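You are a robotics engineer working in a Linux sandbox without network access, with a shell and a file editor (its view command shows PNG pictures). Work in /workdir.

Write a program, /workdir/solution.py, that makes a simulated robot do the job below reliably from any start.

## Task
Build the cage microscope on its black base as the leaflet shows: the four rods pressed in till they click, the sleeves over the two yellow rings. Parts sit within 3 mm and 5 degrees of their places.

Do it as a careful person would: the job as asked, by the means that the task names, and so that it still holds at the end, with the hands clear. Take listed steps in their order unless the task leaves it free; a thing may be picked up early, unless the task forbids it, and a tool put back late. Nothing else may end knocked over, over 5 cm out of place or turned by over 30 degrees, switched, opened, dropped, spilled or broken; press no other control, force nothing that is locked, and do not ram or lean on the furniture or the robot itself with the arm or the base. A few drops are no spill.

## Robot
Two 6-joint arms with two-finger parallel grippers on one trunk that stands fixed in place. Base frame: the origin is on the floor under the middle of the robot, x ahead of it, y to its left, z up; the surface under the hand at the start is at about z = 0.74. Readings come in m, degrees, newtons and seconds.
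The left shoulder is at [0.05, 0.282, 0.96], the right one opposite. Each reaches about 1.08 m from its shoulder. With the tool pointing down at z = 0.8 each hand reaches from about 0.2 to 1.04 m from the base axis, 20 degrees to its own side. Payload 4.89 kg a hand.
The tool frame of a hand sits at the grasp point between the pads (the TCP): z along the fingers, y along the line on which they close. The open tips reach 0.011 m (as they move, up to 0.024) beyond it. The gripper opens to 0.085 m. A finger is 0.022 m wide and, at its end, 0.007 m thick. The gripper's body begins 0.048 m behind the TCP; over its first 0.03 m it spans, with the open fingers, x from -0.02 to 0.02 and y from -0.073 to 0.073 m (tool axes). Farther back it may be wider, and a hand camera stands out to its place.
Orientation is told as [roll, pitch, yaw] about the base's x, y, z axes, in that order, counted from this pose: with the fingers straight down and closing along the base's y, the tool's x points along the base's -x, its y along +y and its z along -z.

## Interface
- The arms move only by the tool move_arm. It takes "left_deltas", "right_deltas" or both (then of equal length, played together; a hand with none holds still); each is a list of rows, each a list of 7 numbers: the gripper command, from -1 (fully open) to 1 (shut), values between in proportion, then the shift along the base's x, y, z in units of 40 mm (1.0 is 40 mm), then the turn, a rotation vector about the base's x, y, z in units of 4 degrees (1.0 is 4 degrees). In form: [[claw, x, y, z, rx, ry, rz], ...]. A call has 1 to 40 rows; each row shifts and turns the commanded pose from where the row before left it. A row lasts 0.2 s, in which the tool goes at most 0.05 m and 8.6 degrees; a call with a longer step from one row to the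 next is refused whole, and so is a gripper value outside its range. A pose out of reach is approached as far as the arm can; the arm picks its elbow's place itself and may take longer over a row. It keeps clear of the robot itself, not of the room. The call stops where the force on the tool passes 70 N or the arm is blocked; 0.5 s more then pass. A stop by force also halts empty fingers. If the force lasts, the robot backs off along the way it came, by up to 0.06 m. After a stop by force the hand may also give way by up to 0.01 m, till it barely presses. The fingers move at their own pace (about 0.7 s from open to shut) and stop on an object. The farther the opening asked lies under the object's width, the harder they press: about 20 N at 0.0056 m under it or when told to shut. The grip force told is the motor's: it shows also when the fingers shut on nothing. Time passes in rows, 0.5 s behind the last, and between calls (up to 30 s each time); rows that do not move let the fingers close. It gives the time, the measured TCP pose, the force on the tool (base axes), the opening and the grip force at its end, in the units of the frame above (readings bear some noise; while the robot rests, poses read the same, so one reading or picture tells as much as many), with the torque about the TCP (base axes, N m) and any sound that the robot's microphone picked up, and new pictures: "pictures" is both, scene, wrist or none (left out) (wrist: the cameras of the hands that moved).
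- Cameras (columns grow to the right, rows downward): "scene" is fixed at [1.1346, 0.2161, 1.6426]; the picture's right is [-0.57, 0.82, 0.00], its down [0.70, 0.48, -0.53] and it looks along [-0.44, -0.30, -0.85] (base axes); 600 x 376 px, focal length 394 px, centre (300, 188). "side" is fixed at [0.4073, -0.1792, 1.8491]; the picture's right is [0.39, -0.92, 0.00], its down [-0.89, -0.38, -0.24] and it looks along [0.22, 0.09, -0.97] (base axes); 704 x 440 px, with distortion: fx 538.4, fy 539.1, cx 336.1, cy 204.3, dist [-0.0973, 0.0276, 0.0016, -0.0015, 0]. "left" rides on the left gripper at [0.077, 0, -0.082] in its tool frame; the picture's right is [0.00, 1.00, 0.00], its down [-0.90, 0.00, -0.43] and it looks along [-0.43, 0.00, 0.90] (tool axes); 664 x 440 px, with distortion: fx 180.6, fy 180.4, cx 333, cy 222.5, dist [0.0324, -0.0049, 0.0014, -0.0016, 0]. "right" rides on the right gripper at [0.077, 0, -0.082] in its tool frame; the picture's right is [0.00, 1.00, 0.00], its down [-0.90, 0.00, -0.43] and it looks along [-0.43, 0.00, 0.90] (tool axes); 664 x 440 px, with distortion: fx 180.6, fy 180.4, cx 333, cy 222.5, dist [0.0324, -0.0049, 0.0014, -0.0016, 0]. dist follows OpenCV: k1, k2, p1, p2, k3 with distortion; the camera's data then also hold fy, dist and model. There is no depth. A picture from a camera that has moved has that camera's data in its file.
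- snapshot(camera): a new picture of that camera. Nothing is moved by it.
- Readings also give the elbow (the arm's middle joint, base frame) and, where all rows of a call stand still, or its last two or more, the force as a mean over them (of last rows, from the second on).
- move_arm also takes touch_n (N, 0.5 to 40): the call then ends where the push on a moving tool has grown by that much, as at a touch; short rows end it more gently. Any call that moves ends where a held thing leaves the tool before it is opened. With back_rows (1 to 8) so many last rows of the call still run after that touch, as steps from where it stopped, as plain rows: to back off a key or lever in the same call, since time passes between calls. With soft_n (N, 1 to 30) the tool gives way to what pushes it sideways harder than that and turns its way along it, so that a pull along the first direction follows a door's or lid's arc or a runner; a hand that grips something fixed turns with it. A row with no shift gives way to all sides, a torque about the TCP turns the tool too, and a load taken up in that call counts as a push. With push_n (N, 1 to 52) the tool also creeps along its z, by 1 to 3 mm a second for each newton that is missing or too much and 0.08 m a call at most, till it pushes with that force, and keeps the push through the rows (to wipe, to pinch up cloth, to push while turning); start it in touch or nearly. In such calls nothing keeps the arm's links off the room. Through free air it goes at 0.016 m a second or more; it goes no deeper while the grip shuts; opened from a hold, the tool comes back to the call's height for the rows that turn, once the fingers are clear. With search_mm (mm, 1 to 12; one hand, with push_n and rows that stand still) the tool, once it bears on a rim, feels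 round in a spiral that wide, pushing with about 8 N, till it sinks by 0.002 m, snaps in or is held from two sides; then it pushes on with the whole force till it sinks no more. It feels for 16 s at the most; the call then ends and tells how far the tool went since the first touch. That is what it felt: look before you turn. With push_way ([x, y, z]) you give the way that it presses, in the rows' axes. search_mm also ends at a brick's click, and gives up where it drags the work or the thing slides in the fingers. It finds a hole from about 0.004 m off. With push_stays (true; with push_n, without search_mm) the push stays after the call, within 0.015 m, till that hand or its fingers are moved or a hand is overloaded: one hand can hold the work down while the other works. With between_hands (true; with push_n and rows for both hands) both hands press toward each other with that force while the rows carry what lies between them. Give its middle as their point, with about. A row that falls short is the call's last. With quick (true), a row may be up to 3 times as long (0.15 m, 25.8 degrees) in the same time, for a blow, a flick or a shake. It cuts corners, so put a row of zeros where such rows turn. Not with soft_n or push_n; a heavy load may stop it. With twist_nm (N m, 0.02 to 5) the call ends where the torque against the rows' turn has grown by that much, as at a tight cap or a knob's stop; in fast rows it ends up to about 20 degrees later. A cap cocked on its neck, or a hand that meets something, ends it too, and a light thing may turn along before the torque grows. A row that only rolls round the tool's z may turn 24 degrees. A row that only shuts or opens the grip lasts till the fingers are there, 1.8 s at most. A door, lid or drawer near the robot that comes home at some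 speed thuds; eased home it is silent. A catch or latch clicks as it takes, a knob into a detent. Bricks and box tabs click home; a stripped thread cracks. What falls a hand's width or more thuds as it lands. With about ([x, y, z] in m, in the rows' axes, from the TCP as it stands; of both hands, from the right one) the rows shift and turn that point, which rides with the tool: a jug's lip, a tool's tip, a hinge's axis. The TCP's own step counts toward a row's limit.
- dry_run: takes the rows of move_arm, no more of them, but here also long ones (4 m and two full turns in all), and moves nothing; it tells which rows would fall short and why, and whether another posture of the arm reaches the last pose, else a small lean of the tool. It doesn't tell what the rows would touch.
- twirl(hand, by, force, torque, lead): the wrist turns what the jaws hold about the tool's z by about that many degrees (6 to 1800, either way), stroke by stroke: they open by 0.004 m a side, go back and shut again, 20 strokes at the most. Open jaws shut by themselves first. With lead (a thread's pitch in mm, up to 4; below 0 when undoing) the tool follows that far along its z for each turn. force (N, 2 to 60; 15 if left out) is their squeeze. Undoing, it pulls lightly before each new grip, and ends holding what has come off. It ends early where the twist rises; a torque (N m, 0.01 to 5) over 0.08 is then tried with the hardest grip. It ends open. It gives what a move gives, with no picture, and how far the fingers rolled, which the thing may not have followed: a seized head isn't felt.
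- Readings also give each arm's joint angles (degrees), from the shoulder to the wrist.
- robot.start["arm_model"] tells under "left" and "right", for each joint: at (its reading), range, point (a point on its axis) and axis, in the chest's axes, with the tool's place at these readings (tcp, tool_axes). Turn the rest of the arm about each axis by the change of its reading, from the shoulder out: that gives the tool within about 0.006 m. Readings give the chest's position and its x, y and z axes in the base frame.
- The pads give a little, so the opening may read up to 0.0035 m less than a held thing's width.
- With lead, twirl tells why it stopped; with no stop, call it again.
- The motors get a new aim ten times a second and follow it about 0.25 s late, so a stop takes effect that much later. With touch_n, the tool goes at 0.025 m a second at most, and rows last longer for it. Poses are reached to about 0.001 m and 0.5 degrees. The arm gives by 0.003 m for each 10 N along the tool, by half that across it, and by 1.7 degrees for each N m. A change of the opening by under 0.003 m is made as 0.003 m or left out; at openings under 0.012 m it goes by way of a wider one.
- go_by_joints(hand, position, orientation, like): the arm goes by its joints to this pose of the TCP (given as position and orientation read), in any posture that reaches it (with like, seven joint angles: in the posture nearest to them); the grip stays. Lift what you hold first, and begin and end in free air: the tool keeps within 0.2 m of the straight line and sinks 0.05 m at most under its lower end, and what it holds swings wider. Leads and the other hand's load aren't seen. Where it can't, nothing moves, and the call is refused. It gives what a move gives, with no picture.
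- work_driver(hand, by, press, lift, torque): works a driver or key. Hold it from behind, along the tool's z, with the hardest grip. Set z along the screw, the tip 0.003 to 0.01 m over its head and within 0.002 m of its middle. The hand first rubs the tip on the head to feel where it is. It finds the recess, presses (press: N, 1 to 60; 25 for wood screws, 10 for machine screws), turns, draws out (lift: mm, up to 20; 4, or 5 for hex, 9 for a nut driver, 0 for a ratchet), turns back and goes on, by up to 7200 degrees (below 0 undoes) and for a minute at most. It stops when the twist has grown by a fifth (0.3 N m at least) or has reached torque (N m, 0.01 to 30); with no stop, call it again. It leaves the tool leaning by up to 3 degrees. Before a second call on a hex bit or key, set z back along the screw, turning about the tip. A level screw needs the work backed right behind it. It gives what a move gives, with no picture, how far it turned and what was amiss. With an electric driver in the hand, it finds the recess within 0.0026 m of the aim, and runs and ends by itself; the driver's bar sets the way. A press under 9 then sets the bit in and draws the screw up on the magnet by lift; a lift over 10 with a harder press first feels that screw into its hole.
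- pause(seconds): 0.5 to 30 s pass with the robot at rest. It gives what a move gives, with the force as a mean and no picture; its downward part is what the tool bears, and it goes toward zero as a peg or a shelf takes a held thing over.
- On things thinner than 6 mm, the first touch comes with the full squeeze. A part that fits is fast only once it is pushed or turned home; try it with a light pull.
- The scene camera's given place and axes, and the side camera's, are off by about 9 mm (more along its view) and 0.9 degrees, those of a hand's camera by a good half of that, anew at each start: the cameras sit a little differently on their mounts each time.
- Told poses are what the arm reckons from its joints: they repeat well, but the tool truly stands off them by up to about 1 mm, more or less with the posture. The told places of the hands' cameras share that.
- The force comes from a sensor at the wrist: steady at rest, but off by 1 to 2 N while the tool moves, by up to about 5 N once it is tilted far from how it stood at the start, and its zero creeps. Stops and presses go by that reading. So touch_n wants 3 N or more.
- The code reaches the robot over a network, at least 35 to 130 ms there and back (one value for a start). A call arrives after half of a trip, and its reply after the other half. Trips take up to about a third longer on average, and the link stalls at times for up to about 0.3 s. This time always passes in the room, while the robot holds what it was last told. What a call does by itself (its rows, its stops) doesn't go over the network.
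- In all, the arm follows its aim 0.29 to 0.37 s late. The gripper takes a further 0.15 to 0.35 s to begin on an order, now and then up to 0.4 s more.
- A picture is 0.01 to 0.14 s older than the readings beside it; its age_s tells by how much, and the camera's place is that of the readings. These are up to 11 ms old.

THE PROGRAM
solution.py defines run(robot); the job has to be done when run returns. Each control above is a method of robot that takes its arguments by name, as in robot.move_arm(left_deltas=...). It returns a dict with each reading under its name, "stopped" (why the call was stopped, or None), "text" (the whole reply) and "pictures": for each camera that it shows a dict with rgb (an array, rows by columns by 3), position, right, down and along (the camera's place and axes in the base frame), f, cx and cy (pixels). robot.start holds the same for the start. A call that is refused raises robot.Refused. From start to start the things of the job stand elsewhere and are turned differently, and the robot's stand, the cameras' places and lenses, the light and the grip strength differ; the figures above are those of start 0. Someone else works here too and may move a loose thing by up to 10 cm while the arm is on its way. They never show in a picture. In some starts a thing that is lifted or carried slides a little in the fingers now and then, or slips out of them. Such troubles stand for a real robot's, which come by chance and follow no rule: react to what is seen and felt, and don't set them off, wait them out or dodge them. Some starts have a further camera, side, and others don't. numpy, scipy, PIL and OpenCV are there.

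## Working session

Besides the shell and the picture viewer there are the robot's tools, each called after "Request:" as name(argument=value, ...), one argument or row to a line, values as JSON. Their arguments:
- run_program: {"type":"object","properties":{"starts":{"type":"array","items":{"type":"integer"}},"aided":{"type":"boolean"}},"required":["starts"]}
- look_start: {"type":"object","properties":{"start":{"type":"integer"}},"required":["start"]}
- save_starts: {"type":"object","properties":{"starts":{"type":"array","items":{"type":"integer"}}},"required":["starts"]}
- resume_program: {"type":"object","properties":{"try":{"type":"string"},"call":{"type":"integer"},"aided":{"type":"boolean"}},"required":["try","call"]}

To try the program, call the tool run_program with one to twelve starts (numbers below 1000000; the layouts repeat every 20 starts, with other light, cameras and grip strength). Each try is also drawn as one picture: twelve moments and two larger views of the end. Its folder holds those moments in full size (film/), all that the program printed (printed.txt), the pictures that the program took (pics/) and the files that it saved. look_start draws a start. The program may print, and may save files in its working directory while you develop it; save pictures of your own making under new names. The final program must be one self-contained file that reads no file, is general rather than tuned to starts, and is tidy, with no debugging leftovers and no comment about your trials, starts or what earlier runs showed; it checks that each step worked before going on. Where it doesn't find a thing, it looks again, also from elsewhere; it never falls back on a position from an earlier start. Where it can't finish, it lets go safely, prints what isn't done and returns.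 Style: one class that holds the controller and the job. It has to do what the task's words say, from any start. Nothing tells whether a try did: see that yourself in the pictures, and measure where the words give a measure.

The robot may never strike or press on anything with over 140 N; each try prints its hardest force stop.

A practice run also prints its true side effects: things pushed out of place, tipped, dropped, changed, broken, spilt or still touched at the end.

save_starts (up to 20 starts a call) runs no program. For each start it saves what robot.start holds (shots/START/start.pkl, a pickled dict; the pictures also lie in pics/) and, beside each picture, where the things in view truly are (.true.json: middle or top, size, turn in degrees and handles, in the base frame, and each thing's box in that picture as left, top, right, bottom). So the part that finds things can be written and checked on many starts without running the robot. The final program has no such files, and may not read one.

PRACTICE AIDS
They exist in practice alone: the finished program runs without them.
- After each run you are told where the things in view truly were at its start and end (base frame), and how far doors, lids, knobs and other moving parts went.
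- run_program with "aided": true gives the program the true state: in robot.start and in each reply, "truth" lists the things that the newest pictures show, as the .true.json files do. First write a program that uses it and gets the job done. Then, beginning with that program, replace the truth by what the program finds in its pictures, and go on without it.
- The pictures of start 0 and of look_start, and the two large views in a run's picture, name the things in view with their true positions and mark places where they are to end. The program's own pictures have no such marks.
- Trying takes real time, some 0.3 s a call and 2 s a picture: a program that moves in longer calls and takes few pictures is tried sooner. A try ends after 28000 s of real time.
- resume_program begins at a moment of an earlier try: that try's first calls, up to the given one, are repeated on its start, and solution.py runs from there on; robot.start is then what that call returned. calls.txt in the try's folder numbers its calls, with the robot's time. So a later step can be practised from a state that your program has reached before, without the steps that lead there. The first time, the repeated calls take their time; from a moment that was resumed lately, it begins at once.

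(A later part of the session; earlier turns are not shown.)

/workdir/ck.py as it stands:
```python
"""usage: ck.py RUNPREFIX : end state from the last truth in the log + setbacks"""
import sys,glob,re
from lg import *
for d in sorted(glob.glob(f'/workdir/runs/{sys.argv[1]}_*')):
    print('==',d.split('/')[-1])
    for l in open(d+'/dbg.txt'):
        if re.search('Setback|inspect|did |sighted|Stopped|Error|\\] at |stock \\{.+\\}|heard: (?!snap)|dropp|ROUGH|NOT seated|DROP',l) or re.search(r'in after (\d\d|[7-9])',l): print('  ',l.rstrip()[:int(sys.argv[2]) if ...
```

```bash
cd /workdir; python3 ck.py 031 170 | grep -v "did recover\|did hand_over\|sighted"
```

```text
== 031_start105
   [160 s5] Setback: DROP rod at [ -4. 114.  65.].
   [175 t373 l] inspect rod [ 592.2  142.9  745.1 -163.    -2.5   89.1] s0.82 e0 -> rod [ 590.8  141.8  743.  -163.     0.    90. ] s0.65 e32
   [181 t389 l] inspect long sleeve [530.2  21.1 757.5   0.    0.    0. ] s0.40 e0 -> long sleeve [530.6  20.1 757.5   0.    0.    0. ] s0.58 e50
   [268 t595 l] at [458.8  18.5 782.   -6.7  -0.1   0. ] ['fit_part', 'pick'] [-0.3  0.  -0.6] 43.1 []
   [268 s8] Setback: stopped in row 3 (left hand): the held thing left the tool; the commanded pose is now the measured one.
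   [283 t621 l] inspect green plate [458.2  19.3 745.   84.3   0.    0. ] s0.94 e0 -> green plate [457.7  19.4 745.   84.4   0.    0. ] s0.93 e168
   [307 t675 l] at lower_into DROP cell at [  0.   0. 141.] [ 615.3 -118.9  915.1   -0.     0.    -0.3] False
   [310 t678 l] NOT seated cell
   [312 t681 l] NOT seated cell
   [314 t684 l] NOT seated cell
   [314 s9] Setback: the cell does not show in its seat.
   [329 t712 l] inspect cell [467.1 -80.6 747.5   0.    0.  180. ] s0.95 e0 -> cell [467.4 -81.  747.5   0.    0.  180. ] s0.94 e42
   [341 t748 l] did set_down [475.2 -29.7 828.    0.    0.   55. ] cell [454.8 -29.7 753.4   0.    0.  -90. ] s0.70 e0
   [353 t773 l] did set_down [459.7 -29.7 828.4   0.    0.   55. ] cell [444.8 -29.7 747.5   0.    0.    0. ] s0.70 e0
   [375 t818 l] at lower_into DROP short sleeve at [ 19. -20. 160.] [ 634.4 -139.5  934.   -45.     0.2    0. ] False
   [378 t821 l] NOT seated short sleeve
   [380 t824 l] NOT seated short sleeve
   [382 t827 l] NOT seated short sleeve
   [382 s10] Setback: the short sleeve does not show in its seat.
   [397 t858 l] inspect short sleeve [594.8 -77.4 772.5   0.    0.    0. ] s0.47 e0 -> decoy
   [403 t874 l] inspect short sleeve [ 660.3 -108.   767.    90.2    0.    90. ] s0.41 e0 -> decoy
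   [409 t892 l] inspect short sleeve [ 660.1 -129.2  767.   268.8    0.    90. ] s0.40 e0 -> decoy
   [409 t892 l] stock {'short sleeve': 1}
   [433 t948 r] inspect short sleeve [ 457.9 -125.5  752.5    0.     0.     0. ] s0.72 e0 -> short sleeve [ 457.1 -124.5  762.6   90.2   -8.4   84.5] s0.56 e7
   [440 t963 r] picked ROUGH short sleeve [ 456.3 -124.9  762.6    6.9    0.     0. ] [6.9 0.  0. ] [-7.3  0.  27.6] 28.8
   [457 t996 r] inspect short sleeve [ 637.7 -163.1  767.   186.1    0.    90. ] s0.62 e0 -> decoy
   [463 t1013 r] inspect short sleeve [648.6 -79.  767.  272.    0.   90. ] s0.56 e0 -> decoy
   [469 t1029 r] inspect short sleeve [ 594.2 -124.4  767.   287.5    0.    90. ] s0.50 e0 -> decoy
   [475 t1054 r] inspect draw tube [451.8 -30.5 767.    0.    0.    0. ] s0.86 e0 -> draw tube [451.8 -30.5 767.    0.    0.    0. ] s0.79 e162
   [475 t1054 r] stock {'short sleeve': 1}
   [499 t1116 r] inspect short sleeve [617.4 -88.4 767.  188.7   0.   90. ] s0.58 e0 -> decoy
   [505 t1134 r] inspect short sleeve [ 609.5 -186.2  753.   275.4    0.    90. ] s0.47 e0 -> short sleeve [ 608.6 -189.4  769.3   -0.3   53.3   89.8] s0.30 e5
   [505 t1134 r] did set_down [ 609.5 -186.2  817.    80.     0.     0. ] short sleeve [ 608.6 -189.4  769.3   -0.3   53.3   89.8] s0.30 e5
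   [511 s10] Setback: the fingers missed the short sleeve.
   [526 t1180 r] inspect short sleeve [ 595.1 -156.2  767.    88.6    0.    90. ] s0.29 e0 -> decoy
   [532 t1197 r] inspect short sleeve [ 654.8 -151.1  767.   159.     0.    90. ] s0.28 e0 -> decoy
   [538 t1213 r] inspect short sleeve [571.4 -76.  767.    8.3   0.   90. ] s0.27 e0 -> decoy
   [538 t1213 r] stock {'short sleeve': 1}
   [562 t1272 r] inspect short sleeve [ 614.5 -180.4  753.     5.3    0.    90. ] s0.54 e0 -> decoy
   [568 t1292 r] inspect short sleeve [604.6 -56.5 758.5   0.    0.    0. ] s0.34 e0 -> short sleeve [610.  -56.7 760.5 179.8  24.7 105.8] s0.37 e6
   [575 s10] Setback: the fingers missed the short sleeve.
   [590 t1345 l] inspect short sleeve [606.6 -58.6 772.5   0.    0.    0. ] s0.31 e0 -> short sleeve [607.4 -54.1 765.7 -34.2   7.4 132.7] s0.48 e7
   [593 s10] Setback: the short sleeve is not where it was.
   [601 t1366 l] stock {'short sleeve': 1}
   [624 t1421 r] inspect short sleeve [ 569.3 -164.1  767.   270.1    0.    90. ] s0.28 e0 -> decoy
   [624 t1421 r] stock {'short sleeve': 1}
   [652 t1494 r] inspect short sleeve [ 570.5 -114.9  767.    89.4    0.    90. ] s0.39 e0 -> short sleeve [ 593.  -122.1  767.   277.7    0.    90. ] s0.65 e5
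   [656 s10] Setback: something is in the way to the short sleeve.
   [670 t1541 r] inspect short sleeve [693.5  65.2 757.  234.8   0.   90. ] s0.27 e0 -> decoy
   [676 t1557 r] inspect short sleeve [ 571.2 -104.4  767.   335.6    0.    90. ] s0.27 e0 -> decoy
   [676 t1557 r] stock {'short sleeve': 1}
   [694 t1596 r] stock {'short sleeve': 1}
   [716 t1652 r] stock {'short sleeve': 1}
   [759 t1762 r] inspect short sleeve [ 642.8 -112.7  767.   198.     0.    90. ] s0.74 e0 -> decoy
   [765 t1780 r] inspect short sleeve [609.5 -53.6 753.   85.7   0.   90. ] s0.64 e0 -> short sleeve [610.2 -56.4 760.7   7.7  -4.6  75.4] s0.34 e6
   [772 s11] Setback: the fingers missed the short sleeve.
   [788 t1840 r] inspect short sleeve [ 630.1 -159.8  767.    41.9    0.    90. ] s0.45 e0 -> decoy
   [794 t1857 r] inspect short sleeve [618.2 -88.9 767.  181.4   0.   90. ] s0.45 e0 -> decoy
   [800 t1875 r] inspect short sleeve [658.5 -75.6 767.  270.6   0.   90. ] s0.35 e0 -> decoy
   [800 t1875 r] stock {'short sleeve': 1}
   [824 t1936 r] inspect short sleeve [609.8 -52.6 753.   88.6   0.   90. ] s0.49 e0 -> short sleeve [611.6 -58.3 757.1  -8.3 -68.6  81.4] s0.31 e5
   [828 s11] Setback: the short sleeve is not where it was.
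   [843 t1986 l] inspect short sleeve [595.3 -74.7 767.   94.7   0.   90. ] s0.30 e0 -> decoy
   [850 t2006 r] inspect short sleeve [ 571.5 -151.8  767.    87.5    0.    90. ] s0.27 e0 -> decoy
   [856 t2022 r] inspect short sleeve [ 585.8 -121.4  767.   288.9    0.    90. ] s0.26 e0 -> decoy
   [856 t2022 r] stock {'short sleeve': 1}
   [880 t2082 r] inspect short sleeve [ 609.3 -186.4  753.   273.7    0.    90. ] s0.46 e0 -> short sleeve [ 608.6 -189.3  769.6    0.4    4.3   89.5] s0.32 e5
   [886 s11] Setback: the fingers missed the short sleeve.
   [901 t2128 r] inspect short sleeve [ 655.  -162.2  767.    80.6    0.    90. ] s0.32 e0 -> decoy
   [907 t2144 r] inspect short sleeve [635.8 -73.8 767.  175.5   0.   90. ] s0.30 e0 -> decoy
   [913 t2162 r] inspect short sleeve [ 595.8 -164.   767.   262.3    0.    90. ] s0.30 e0 -> short sleeve [ 608.3 -187.8  756.4   -2.6   -4.8   -3.1] s0.46 e8
   [916 s11] Setback: the short sleeve is not where it was.
   [930 t2206 r] inspect short sleeve [ 592.1 -153.4  772.5    0.     0.     0. ] s0.27 e0 -> decoy
   [936 t2224 r] inspect short sleeve [570.8 -94.9 767.   -1.1   0.   90. ] s0.26 e0 -> decoy
   [936 t2224 r] stock {'short sleeve': 1}
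   [960 t2284 r] inspect short sleeve [571.8 -65.  772.5   0.    0.    0. ] s0.26 e0 -> decoy
   [960 t2284 r] stock {'short sleeve': 1}
   [988 t2360 r] inspect short sleeve [ 555.4 -132.3  767.    89.     0.    90. ] s0.36 e0 -> decoy
   [988 t2360 r] stock {'short sleeve': 1}
   [1012 t2420 r] inspect short sleeve [ 642.5 -113.8  767.    27.5    0.    90. ] s0.67 e0 -> decoy
   [1018 t2438 r] inspect short sleeve [617.6 -90.  767.  189.9   0.   90. ] s0.62 e0 -> decoy
   [1024 t2457 r] inspect short sleeve [ 609.5 -186.5  753.   271.7    0.    90. ] s0.45 e0 -> short sleeve [ 608.1 -189.1  769.5   13.5   67.9   74.2] s0.31 e6
   [1030 s11] Setback: the fingers missed the short sleeve.
   [1045 t2503 r] inspect short sleeve [ 593.3 -128.9  772.5    0.     0.     0. ] s0.38 e0 -> decoy
   [1051 t2522 r] inspect short sleeve [ 656.1 -162.5  767.    79.1    0.    90. ] s0.34 e0 -> decoy
   [1057 t2540 r] inspect short sleeve [ 591.9 -154.1  772.5    0.     0.     0. ] s0.31 e0 -> decoy
   [1057 t2540 r] stock {'short sleeve': 1}
   [1081 t2601 r] inspect short sleeve [609.5 -53.7 753.   86.7   0.   90. ] s0.66 e0 -> short sleeve [609.1 -51.9 767.    1.9   0.   90. ] s0.31 e6
   [1088 s11] Setback: the fingers missed the short sleeve.
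   [1103 t2657 l] inspect short sleeve [603.5 -59.  772.5   0.    0.    0. ] s0.33 e0 -> short sleeve [609.4 -52.2 753.  270.5   0.   90. ] s0.42 e7
   [1109 s11] Setback: the fingers missed the short sleeve.
   [1124 t2709 l] inspect short sleeve [657.9 -78.2 767.  272.7   0.   90. ] s0.33 e0 -> decoy
   [1130 t2727 l] inspect short sleeve [588.2 -75.7 767.  109.8   0.   90. ] s0.29 e0 -> decoy
   [1130 t2727 l] stock {'short sleeve': 1}
   [1153 t2780 r] inspect short sleeve [ 613.7 -180.4  753.   185.7    0.    90. ] s0.50 e0 -> decoy
   [1159 t2798 r] inspect short sleeve [ 610.6 -149.1  767.   186.6    0.    90. ] s0.29 e0 -> decoy
   [1165 t2816 r] inspect short sleeve [ 575.5 -173.   767.   175.5    0.    90. ] s0.27 e0 -> decoy
   [1165 t2816 r] stock {'short sleeve': 1}
   [1193 t2889 r] inspect short sleeve [ 554.7 -154.2  767.    93.     0.    90. ] s0.41 e0 -> decoy
   [1199 t2907 r] inspect short sleeve [ 570.1 -126.6  767.    90.2    0.    90. ] s0.37 e0 -> decoy
   [1205 t2923 r] inspect short sleeve [ 632.2 -166.   772.5    0.     0.     0. ] s0.29 e0 -> decoy
   [1205 t2923 r] stock {'short sleeve': 1}
   [1229 t2983 r] inspect short sleeve [ 642.8 -114.4  767.   208.8    0.    90. ] s0.68 e0 -> decoy
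   [1235 t3000 r] inspect short sleeve [618.1 -89.2 767.    6.1   0.   90. ] s0.61 e0 -> decoy
   [1241 t3018 r] inspect short sleeve [ 609.5 -185.9  753.    90.7    0.    90. ] s0.45 e0 -> short sleeve [ 609.3 -187.6  767.     0.7    0.    90. ] s0.33 e5
   [1244 s11] Setback: the short sleeve is not where it was.
   [1259 t3063 r] inspect short sleeve [ 658.7 -163.5  767.    89.9    0.    90. ] s0.42 e0 -> decoy
   [1265 t3081 r] inspect short sleeve [ 593.8 -126.1  767.    98.4    0.    90. ] s0.38 e0 -> decoy
   [1271 t3098 r] inspect short sleeve [ 594.2 -162.7  767.    78.7    0.    90. ] s0.28 e0 -> short sleeve [ 608.3 -187.9  757.9   33.8   -5.8    0.7] s0.49 e8
   [1274 s11] Setback: the short sleeve is not where it was.
   [1288 t3140 r] inspect short sleeve [576.6 -95.3 772.5   0.    0.    0. ] s0.32 e0 -> decoy
   [1294 t3157 r] inspect short sleeve [ 592.2 -153.5  772.5    0.     0.     0. ] s0.30 e0 -> decoy
   [1300 t3174 r] inspect short sleeve [ 627.5 -158.   767.   171.8    0.    90. ] s0.26 e0 -> decoy
   [1300 t3174 r] stock {'short sleeve': 1}
   [1324 t3233 r] inspect short sleeve [610.5 -53.4 753.   73.8   0.   90. ] s0.45 e0 -> short sleeve [605.9 -55.2 763.1 -11.3  19.   97.9] s0.34 e5
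   [1331 s11] Setback: the fingers missed the short sleeve.
   [1346 t3288 l] inspect short sleeve [656.1 -74.6 767.   83.2   0.   90. ] s0.34 e0 -> decoy
   [1352 t3306 l] inspect short sleeve [607.3 -58.5 772.5   0.    0.    0. ] s0.34 e0 -> short sleeve [609.4 -51.6 758.5   0.    0.    0. ] s0.31 e5
   [1358 s11] Setback: the fingers missed the short sleeve.
   [1373 t3353 l] inspect short sleeve [591.7 -73.9 767.  275.2   0.   90. ] s0.32 e0 -> decoy
   [1380 t3374 r] inspect short sleeve [ 570.8 -158.3  767.   180.9    0.    90. ] s0.27 e0 -> decoy
   [1386 t3390 r] inspect short sleeve [695.8  65.8 757.  219.1   0.   90. ] s0.26 e0 -> decoy
   [1386 t3390 r] stock {'short sleeve': 1}
   [1410 t3450 r] inspect short sleeve [ 640.1 -174.2  772.5    0.     0.     0. ] s0.33 e0 -> decoy
   [1410 t3450 r] stock {'short sleeve': 1}
   [1438 t3522 r] inspect short sleeve [569.1 -74.5 767.   -0.5   0.   90. ] s0.44 e0 -> decoy
   [1444 t3541 r] inspect short sleeve [ 553.8 -131.1  767.    89.4    0.    90. ] s0.37 e0 -> decoy
   [1450 t3558 r] inspect short sleeve [647.5 -94.5 767.   94.6   0.   90. ] s0.33 e0 -> decoy
   [1450 t3558 r] stock {'short sleeve': 1}
   [1474 t3619 r] inspect short sleeve [610.  -53.7 753.   88.1   0.   90. ] s0.65 e0 -> decoy
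   [1480 t3638 r] inspect short sleeve [ 642.8 -115.3  767.   211.8    0.    90. ] s0.63 e0 -> decoy
   [1486 t3655 r] inspect short sleeve [618.  -88.4 767.    7.7   0.   90. ] s0.61 e0 -> decoy
   [1486 t3655 r] stock {'short sleeve': 1}
   [1514 t3728 r] inspect short sleeve [ 579.  -164.9  767.    -0.6    0.    90. ] s0.48 e0 -> decoy
   [1520 t3746 r] inspect short sleeve [ 592.3 -121.7  767.   277.4    0.    90. ] s0.46 e0 -> decoy
   [1526 t3764 r] inspect short sleeve [578.7 -74.5 767.    0.1   0.   90. ] s0.44 e0 -> decoy
   [1526 t3764 r] stock {'short sleeve': 1}
   [1550 t3824 r] inspect short sleeve [ 615.  -180.6  753.     3.9    0.    90. ] s0.52 e0 -> decoy
   [1556 t3842 r] inspect short sleeve [ 644.5 -172.6  767.   180.5    0.    90. ] s0.39 e0 -> decoy
   [1562 t3861 r] inspect short sleeve [647.  -64.9 772.5   0.    0.    0. ] s0.34 e0 -> decoy
   [1562 t3861 r] stock {'short sleeve': 1}
   [1590 t3936 r] inspect short sleeve [ 555.5 -142.1  767.    89.9    0.    90. ] s0.36 e0 -> decoy
   [1596 t3954 r] inspect short sleeve [ 570.8 -113.9  767.    90.3    0.    90. ] s0.35 e0 -> decoy
   [1602 t3970 r] inspect short sleeve [647.6 -93.6 767.   92.    0.   90. ] s0.33 e0 -> decoy
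   [1602 t3970 r] stock {'short sleeve': 1}
   [1626 t4031 r] inspect short sleeve [ 602.  -147.8  767.   180.     0.    90. ] s0.33 e0 -> decoy
   [1626 t4031 r] stock {'short sleeve': 1}
   [1654 t4105 r] inspect short sleeve [602.7 -74.3 767.  181.1   0.   90. ] s0.37 e0 -> short sleeve [609.  -52.5 755.7   5.8  18.2  -4.1] s0.48 e8
   [1661 s11] Setback: the fingers missed the short sleeve.
   Stopped: the short sleeve could not be fitted. Not done: short sleeve, red plate, objective, long sleeve, long sleeve, blue plate, draw tube, eyepiece, cover
== 031_start112
   [57 t131 r] at lower_into DROP lamp at [ 0. -0. 40.] [715.9 -70.7 821.3   0.3  -0.1   0. ] False
   [60 t134 r] NOT seated lamp
   [62 t136 r] NOT seated lamp
   [64 t139 r] NOT seated lamp
   [64 s0] Setback: the lamp does not show in its seat.
   [79 t166 r] inspect lamp [699.6 -80.9 772.    5.7   0.   90. ] s0.65 e0 -> lamp [699.3 -80.4 772.  183.4   0.   90. ] s0.40 e24
   [91 t193 r] did set_down [580.7   9.5 835.6   0.    0.   55. ] lamp [565.1   9.5 753.    0.    0.    0. ] s0.40 e0
   [201 s5] Setback: DROP rod at [-23.  52.  65.].
   [216 t466 l] inspect rod [712.5  32.1 757.9 -99.7  -0.5  79. ] s0.78 e0 -> rod [713.3  32.1 756.3 -98.7  -0.7  79.9] s0.76 e35
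   [229 t498 l] did set_down [577.7  19.5 829.7   0.    0.   10.1] rod [565.1  19.5 743.    0.    0.   90. ] s0.70 e0
   [313 t686 l] at lower_into DROP green plate at [-22.  61. 151.] [692.2  -9.4 913.4  -2.4   0.2   0.2] False
   [313 s8] Setback: DROP green plate at [-22.  61. 151.].
   [328 t712 l] inspect green plate [672.7  17.8 745.   79.5   0.    0. ] s0.69 e0 -> green plate [671.5  18.1 752.3  83.7   0.7 -14.2] s0.94 e172
   [340 t739 l] did set_down [573.9  19.5 825.9   0.    0.   49.2] green plate [565.1  19.5 745.    0.    0.    0. ] s0.70 e0
   [365 t796 r] at lower_into DROP cell at [  7. -42. 151.] [ 722.1 -111.9  925.8    0.2    0.1    0.1] False
< truncated lines 169-189 >
   [548 t1240 r] inspect short sleeve [712.9  -4.3 753.   81.8   0.   90. ] s0.41 e0 -> decoy
   [554 t1259 r] inspect short sleeve [692.3 -26.  767.   96.1   0.   90. ] s0.36 e0 -> decoy
   [554 t1259 r] stock {'short sleeve': 1}
   [578 t1320 r] inspect short sleeve [ 714.8 -127.7  767.    28.4    0.    90. ] s0.40 e0 -> decoy
   [584 t1339 r] inspect short sleeve [ 747.6 -122.3  767.   182.2    0.    90. ] s0.39 e0 -> decoy
   [590 t1356 r] inspect short sleeve [ 711.1 -101.7  767.     6.     0.    90. ] s0.37 e0 -> decoy
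   [590 t1356 r] stock {'short sleeve': 1}
   [618 t1430 r] inspect short sleeve [ 677.6 -115.5  767.   179.4    0.    90. ] s0.42 e0 -> decoy
   [624 t1447 r] inspect short sleeve [671.  -67.8 767.   89.9   0.   90. ] s0.42 e0 -> decoy
   [630 t1463 r] inspect short sleeve [671.2 -47.  767.  271.1   0.   90. ] s0.35 e0 -> decoy
   [636 t1482 r] inspect long sleeve [ 541.  -157.2  757.5    0.     0.     0. ] s0.27 e0 -> long sleeve [ 542.2 -157.6  757.8   10.1   -2.1   -3.1] s0.36 e14
   [636 t1482 r] stock {'short sleeve': 1}
   [677 t1578 r] inspect short sleeve [716.5 -42.2 767.  187.9   0.   90. ] s0.60 e0 -> decoy
   [683 t1595 r] inspect short sleeve [706.3  -8.3 767.  344.3   0.   90. ] s0.42 e0 -> decoy
   [689 t1615 r] inspect short sleeve [ 714.5 -128.   767.   207.9    0.    90. ] s0.40 e0 -> decoy
   [689 t1615 r] stock {'short sleeve': 1}
   [717 t1690 r] inspect short sleeve [694.9 -77.2 767.  287.8   0.   90. ] s0.47 e0 -> decoy
   [723 t1708 r] inspect short sleeve [ 677.4 -116.   767.   179.4    0.    90. ] s0.44 e0 -> decoy
   [729 t1726 r] inspect short sleeve [676.9 -25.7 767.    0.    0.   90. ] s0.42 e0 -> decoy
   [729 t1726 r] stock {'short sleeve': 1}
   [753 t1788 r] inspect short sleeve [ 747.6 -122.6  767.   184.8    0.    90. ] s0.40 e0 -> decoy
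   [759 t1806 r] inspect short sleeve [745.8 -17.2 767.    0.    0.   90. ] s0.34 e0 -> decoy
   [765 t1824 r] inspect short sleeve [ 705.  -100.2  767.   -12.5    0.    90. ] s0.27 e0 -> decoy
   [765 t1824 r] stock {'short sleeve': 1}
   [793 t1900 r] inspect short sleeve [671.1 -60.  767.  270.5   0.   90. ] s0.38 e0 -> decoy
   [799 t1917 r] inspect short sleeve [735.4 -35.8 772.5   0.    0.    0. ] s0.36 e0 -> decoy
   [805 t1934 r] inspect short sleeve [ 730.5 -110.   767.   109.9    0.    90. ] s0.31 e0 -> decoy
   [805 t1934 r] stock {'short sleeve': 1}
   [829 t1996 r] inspect short sleeve [736.4 -67.8 767.  310.1   0.   90. ] s0.26 e0 -> decoy
   [829 t1996 r] stock {'short sleeve': 1}
   [851 t2049 r] stock {'short sleeve': 1}
   Stopped: no short sleeve is to be seen. Not done: short sleeve, red plate, objective, long sleeve, long sleeve, blue plate, draw tube, eyepiece, cover
== 031_start113
   [57 t129 r] at lower_into DROP lamp at [ 0.  0. 32.] [614.7 -20.3 813.4   0.    0.1  -0.1] False
   [60 t132 r] NOT seated lamp
   [62 t135 r] NOT seated lamp
   [64 t138 r] NOT seated lamp
   [64 s0] Setback: the lamp does not show in its seat.
   [79 t165 r] inspect lamp [ 642.8 -148.5  753.     0.     0.   180. ] s0.73 e0 -> lamp [ 642.  -147.8  753.     0.     0.   180. ] s0.48 e25
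   [91 t196 r] did set_down [ 684.7 -205.3  827.2  -90.     0.    55. ] lamp [ 684.7 -190.3  752.   -90.     0.   -90. ] s0.48 e0
   [103 t222 r] did set_down [ 684.7 -206.6  832.8  -90.     0.    55. ] lamp [ 684.7 -190.3  753.   -90.     0.     0. ] s0.48 e0
   [247 t534 r] at lower_into DROP short sleeve at [-27.   4. 151.] [586.7 -15.6 925.2 -39.4   0.1  -0.1] False
   [247 s7] Setback: DROP short sleeve at [-27.   4. 151.].
   [262 t564 r] inspect short sleeve [567.  -43.5 767.  256.4   0.   90. ] s0.59 e0 -> short sleeve [566.8 -44.1 767.   78.3   0.   90. ] s0.67 e23
   [265 s7] Setback: the short sleeve is not where it was.
   [279 t612 r] inspect short sleeve [656.5  18.3 767.  272.5   0.   90. ] s0.50 e0 -> decoy
   [285 t628 r] inspect short sleeve [628.8 -36.  772.5   0.    0.    0. ] s0.50 e0 -> decoy
   [291 t644 r] inspect short sleeve [567.2 -42.8 767.   78.5   0.   90. ] s0.49 e0 -> short sleeve [566.7 -44.1 767.   79.5   0.   90. ] s0.63 e22
   [294 s7] Setback: the short sleeve is not where it was.
   [308 t692 r] inspect short sleeve [599.2 -39.3 772.5   0.    0.    0. ] s0.49 e0 -> decoy
   [314 t708 r] inspect short sleeve [656.  -63.1 767.  267.6   0.   90. ] s0.47 e0 -> decoy
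   [320 t725 r] inspect short sleeve [604.6 -80.  758.5   0.    0.    0. ] s0.41 e0 -> short sleeve [607.9 -87.3 767.  181.9   0.   90. ] s0.37 e8
   [326 s7] Setback: the fingers missed the short sleeve.
   [341 t772 r] inspect short sleeve [614.4   3.4 772.5   0.    0.    0. ] s0.63 e0 -> decoy
   [347 t789 r] inspect short sleeve [606.4 -83.2 758.5   0.    0.    0. ] s0.45 e0 -> short sleeve [608.7 -84.2 761.6 263.2   3.1  25.4] s0.44 e5
   [350 s7] Setback: the short sleeve is not where it was.
   [364 t827 r] inspect short sleeve [637.8  23.8 772.5   0.    0.    0. ] s0.40 e0 -> decoy
   [370 t844 r] inspect short sleeve [612.2 -87.3 753.  117.4   0.   90. ] s0.39 e0 -> decoy
   [376 t862 r] inspect short sleeve [575.4   7.4 772.5   0.    0.    0. ] s0.30 e0 -> decoy
   [376 t862 r] stock {'short sleeve': 1}
   [401 t924 r] inspect short sleeve [632.6  -9.4 772.5   0.    0.    0. ] s0.38 e0 -> decoy
   [407 t940 r] inspect short sleeve [610.3  45.7 753.  261.8   0.   90. ] s0.35 e0 -> short sleeve [609.1  48.1 758.5   0.    0.    0. ] s0.27 e6
   [414 s7] Setback: the fingers missed the short sleeve.
   [429 t996 l] inspect short sleeve [627.4 251.9 747.    0.9   0.   90. ] s0.38 e0 -> decoy
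   [435 t1012 l] inspect short sleeve [639.7 -52.8 772.5   0.    0.    0. ] s0.36 e0 -> decoy
   [441 t1029 l] inspect short sleeve [605.6  41.3 772.5   0.    0.    0. ] s0.34 e0 -> short sleeve [610.5  50.5 759.9 -24.5  11.3  -0.2] s0.38 e7
   [447 s7] Setback: the fingers missed the short sleeve.
   [462 t1076 l] inspect short sleeve [593.8  25.  767.  277.1   0.   90. ] s0.32 e0 -> short sleeve [609.4  42.9 754.5 -17.3  -1.4  -5.5] s0.42 e5
   [467 s7] Setback: something is in the way to the short sleeve.
   [481 t1120 l] inspect short sleeve [593.8  25.9 767.   88.8   0.   90. ] s0.35 e0 -> short sleeve [608.   43.5 762.7  39.4 -14.9   5. ] s0.46 e6
   [487 s7] Setback: the fingers missed the short sleeve.
   [502 t1166 l] inspect short sleeve [593.2  25.5 767.   95.3   0.   90. ] s0.33 e0 -> decoy
   [502 t1166 l] stock {'short sleeve': 1}
   [519 t1201 r] stock {'short sleeve': 1}
   [547 t1278 r] inspect short sleeve [569.4 -65.  767.    0.4   0.   90. ] s0.37 e0 -> short sleeve [566.7 -44.4 767.  259.7   0.   90. ] s0.64 e24
   [550 s7] Setback: the short sleeve is not where it was.
   [564 t1321 r] inspect short sleeve [656.  -25.6 767.   89.5   0.   90. ] s0.38 e0 -> decoy
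   [570 t1337 r] inspect short sleeve [572.5 -65.6 767.   -1.4   0.   90. ] s0.36 e0 -> short sleeve [566.9 -44.5 767.  257.5   0.   90. ] s0.64 e24
   [583 t1379 r] did set_down [ 437.7 -120.3  832.7    0.     0.   -35. ] short sleeve [ 454.7 -120.3  752.5    0.     0.     0. ] s0.64 e0
   [616 t1469 l] at lower_into the short sleeve does not go in [594.8   1.6 910.3 -45.    0.    0. ] True
   [616 s7] Setback: the short sleeve does not go in.
   [622 t1483 l] did set_down [ 684.5 -190.3  838.4    0.     0.     0. ] short sleeve [ 684.7 -190.3  752.5    0.     0.     0. ] s0.70 e0
   [654 t1568 l]   in after 21 [-0.5 -0.2] [-0.2  0.  34.5]
   [683 t1631 l] at lower_into DROP cell at [-21.  -3. 151.] [594.7 -23.4 925.    0.4   0.2  -0.1] False
   [683 s9] Setback: DROP cell at [-21.  -3. 151.].
   [692 t1643 l] stock {'cell': 1}
   [710 t1679 r] stock {'cell': 1}
   [732 t1734 r] stock {'cell': 1}
   [750 t1780 r] stock {'cell': 1}
   [772 t1835 r] stock {'cell': 1}
   [790 t1880 r] stock {'cell': 1}
   [812 t1934 r] stock {'cell': 1}
   [830 t1978 r] stock {'cell': 1}
   [852 t2033 r] stock {'cell': 1}
   Stopped: no cell is to be seen. Not done: cell, short sleeve, short sleeve, red plate, objective, long sleeve, long sleeve, blue plate, draw tube, eyepiece, cover
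== 031_start114
   [54 t120 l] inspect long sleeve [514.6 226.7 757.5   0.    0.    0. ] s0.47 e0 -> long sleeve [514.8 227.2 757.5   0.    0.    0. ] s0.66 e54
   [60 t158 l] inspect draw tube [728.8  54.2 754.9  16.9   0.   90. ] s0.79 e0 -> draw tube [728.2  54.4 754.9  17.5   0.   90. ] s0.82 e118
   [69 t186 r] at lower_into DROP lamp at [ 26. -79.  32.] [691.1 -99.5 813.4  -0.2   0.    0.1] False
   [69 s0] Setback: DROP lamp at [ 26. -79.  32.].
   [84 t212 r] inspect lamp [ 710.  -162.1  753.     0.     0.     0. ] s0.78 e0 -> lamp [ 710.2 -161.4  753.     0.     0.     0. ] s0.61 e66
   [233 t555 l]   in after 20 [ 0.5 -1.3] [-0.1  0.  34.2]
   [274 t658 l]   in after 7 [-1.4 -0.1] [ 0.1 -0.  22.2]
   [333 t799 l]   in after 11 [ 0.6 -1.1] [ 0.4 -0.  34. ]
   [346 t830 l] at lower_into DROP red plate at [  0.  -0. 160.] [665.7 -19.8 922.2   0.3   0.2   0. ] False
   [349 t833 l] NOT seated red plate
   [351 t836 l] NOT seated red plate
   [353 t839 l] NOT seated red plate
   [353 s12] Setback: the red plate does not show in its seat.
   [368 t865 l] inspect red plate [619.   -8.6 765.    0.4   0.    0. ] s0.29 e0 -> decoy
   [368 t865 l] stock {'red plate': 1}
   [393 t924 l] inspect red plate [767.   29.4 767.   89.9   0.   90. ] s0.89 e0 -> red plate [766.8  30.3 767.   89.3   0.   90. ] s0.91 e115
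   [400 t940 l] picked ROUGH red plate [766.9  30.1 767.   -0.7   0.    0. ] [-0.7  0.   0. ] [ 0.5 -0.  56.5] 10.1
   [418 t975 l] inspect red plate [535.2 130.3 767.   89.7   0.   90. ] s0.97 e0 -> red plate [534.7 130.1 767.   90.    0.   90. ] s0.96 e171
   [418 t975 l] did set_down [535.2 130.3 827.   80.    0.    0. ] red plate [534.7 130.1 767.   90.    0.   90. ] s0.96 e171
   [430 t1010 l] did set_down [544.2 139.7 827.3   0.    0.   55. ] red plate [534.5 139.7 745.    0.    0.    0. ] s0.70 e0
   [488 t1139 l] at lower_into DROP long sleeve at [-19.  54. 141.] [645.2  34.  925.6 -41.    0.4  -0.2] False
   [488 s15] Setback: DROP long sleeve at [-19.  54. 141.].
   [503 t1166 l] inspect long sleeve [576.8  66.7 747.  305.3   0.   90. ] s0.86 e0 -> long sleeve [576.4  67.2 747.  306.3   0.   90. ] s0.82 e45
   [509 t1182 l] inspect cover [567.3  32.  746.    0.    0.    0. ] s0.83 e0 -> cover [566.9  32.1 746.    0.    0.    0. ] s0.71 e27
   [521 t1213 l] did set_down [544.7 119.7 837.3   0.    0.   55. ] long sleeve [524.5 119.7 757.5   0.    0.    0. ] s0.70 e0
   [555 s17] Setback: the draw tube is not where it was.
   [569 t1313 l] inspect draw tube [727.8  54.5 754.9  18.3   0.   90. ] s0.84 e0 -> draw tube [728.4  54.4 754.9  17.6   0.   90. ] s0.52 e82
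   [572 s17] Setback: the draw tube is not where it was.
   [586 t1359 l] inspect draw tube [669.8  30.9 786.3   0.    0.  180. ] s0.42 e0 -> decoy
   [592 t1390 l] inspect draw tube [633.3  21.5 786.3   0.    0.  180. ] s0.32 e0 -> decoy
   [598 t1415 l] inspect draw tube [694.   32.9 774.9 182.2   0.   90. ] s0.30 e0 -> draw tube [728.   54.5 755.3  17.3   1.3  90.4] s0.79 e62
   [601 s17] Setback: the draw tube is not where it was.
   [615 t1464 l] inspect draw tube [628.4 -24.  774.9 269.9   0.   90. ] s0.40 e0 -> decoy
   [621 t1489 l] inspect draw tube [628.4   5.3 774.9  89.1   0.   90. ] s0.33 e0 -> decoy
   [627 t1514 l] inspect draw tube [694.6  33.9 774.9 185.1   0.   90. ] s0.30 e0 -> draw tube [728.   54.4 754.9  17.1  21.7  90.8] s0.78 e60
   [630 s17] Setback: the draw tube is not where it was.
   [644 t1565 l] inspect draw tube [694.   32.7 774.9 182.2   0.   90. ] s0.30 e0 -> draw tube [728.1  54.5 754.6  17.4  27.1  90.3] s0.78 e62
   [647 s17] Setback: the draw tube is not where it was.
   [661 t1618 l] inspect draw tube [693.8  33.  774.9 182.2   0.   90. ] s0.29 e0 -> draw tube [728.3  54.4 754.5  17.9  -4.6  89.9] s0.79 e61
   [664 s17] Setback: the draw tube is not where it was.
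   [678 t1672 l] inspect draw tube [680.1 -53.2 787.    0.    0.    0. ] s0.31 e0 -> decoy
   [684 t1698 l] inspect draw tube [694.7  33.4 774.9 183.7   0.   90. ] s0.30 e0 -> draw tube [728.2  54.5 754.6  17.6  -7.4  90.4] s0.78 e62
   [687 s17] Setback: the draw tube is not where it was.
   [701 t1751 l] inspect draw tube [694.   33.3 774.9 184.2   0.   90. ] s0.29 e0 -> draw tube [728.2  54.5 754.7  17.7  11.8  90.1] s0.79 e62
   [704 s17] Setback: the draw tube is not where it was.
   [718 t1802 l] inspect draw tube [694.4  33.5 774.9 184.2   0.   90. ] s0.30 e0 -> draw tube [728.   54.3 755.1  17.6 -32.8  90.3] s0.78 e62
   [721 s17] Setback: the draw tube is not where it was.
   [735 t1854 l] inspect draw tube [688.4  30.5 774.9  -0.2   0.   90. ] s0.30 e0 -> decoy
   [735 t1854 l] stock {'draw tube': 1}
   [759 t1931 r] inspect draw tube [662.6 -73.9 787.    0.    0.    0. ] s0.39 e0 -> decoy
   [765 t1960 r] inspect draw tube [627.9 -50.  774.9 269.9   0.   90. ] s0.37 e0 -> decoy
   [771 t1984 r] inspect draw tube [665.9  43.  766.3   0.    0.  180. ] s0.37 e0 -> decoy
   [771 t1984 r] stock {'draw tube': 1}
   [799 t2089 r] inspect draw tube [608.9 -39.7 774.9 272.2   0.   90. ] s0.37 e0 -> decoy
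   [805 t2116 r] inspect draw tube [705.2 -19.3 774.9  88.6   0.   90. ] s0.34 e0 -> decoy
   [811 t2148 r] inspect draw tube [613.4 -58.1 786.3   0.    0.  180. ] s0.34 e0 -> decoy
   [811 t2148 r] stock {'draw tube': 1}
   [835 t2225 r] inspect draw tube [727.3  53.4 754.9  17.9   0.   90. ] s0.79 e0 -> draw tube [728.3  53.7 754.9  17.4   0.   90. ] s0.60 e103
   [839 s17] Setback: the draw tube is not where it was.
   [853 t2282 l] inspect draw tube [727.5  54.1 754.9  18.7   0.   90. ] s0.85 e0 -> draw tube [728.4  54.3 754.9  17.6   0.   90. ] s0.51 e80
   [856 s17] Setback: the draw tube is not where it was.
   [870 t2331 l] inspect draw tube [669.7  30.3 786.3   0.    0.  180. ] s0.41 e0 -> decoy
   [876 t2362 l] inspect draw tube [636.8  23.9 787.    0.    0.    0. ] s0.34 e0 -> decoy
   [882 t2395 l] inspect draw tube [628.2 -24.  774.9 270.3   0.   90. ] s0.32 e0 -> decoy
   [882 t2395 l] stock {'draw tube': 1}
   [905 t2472 r] inspect draw tube [663.9 -75.  787.    0.    0.    0. ] s0.40 e0 -> decoy
   [911 t2502 r] inspect draw tube [665.9  43.  766.3   0.    0.  180. ] s0.38 e0 -> decoy
   [917 t2532 r] inspect draw tube [686.3 -52.3 774.9 273.1   0.   90. ] s0.37 e0 -> decoy
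   [917 t2532 r] stock {'draw tube': 1}
   [945 t2623 r] inspect draw tube [632.2 -58.  774.9 187.5   0.   90. ] s0.38 e0 -> decoy
   [951 t2643 r] inspect draw tube [608.3 -26.9 774.9  89.9   0.   90. ] s0.36 e0 -> decoy
   [957 t2667 r] inspect draw tube [613.7 -58.5 786.3   0.    0.  180. ] s0.34 e0 -> decoy
   [957 t2667 r] stock {'draw tube': 1}
   [981 t2740 r] inspect draw tube [727.3  53.3 754.9  17.3   0.   90. ] s0.78 e0 -> draw tube [728.3  53.8 754.9  17.6   0.   90. ] s0.69 e119
   [985 s17] Setback: the draw tube is not where it was.
   Stopped: the draw tube could not be fitted. Not done: draw tube, eyepiece, cover
```

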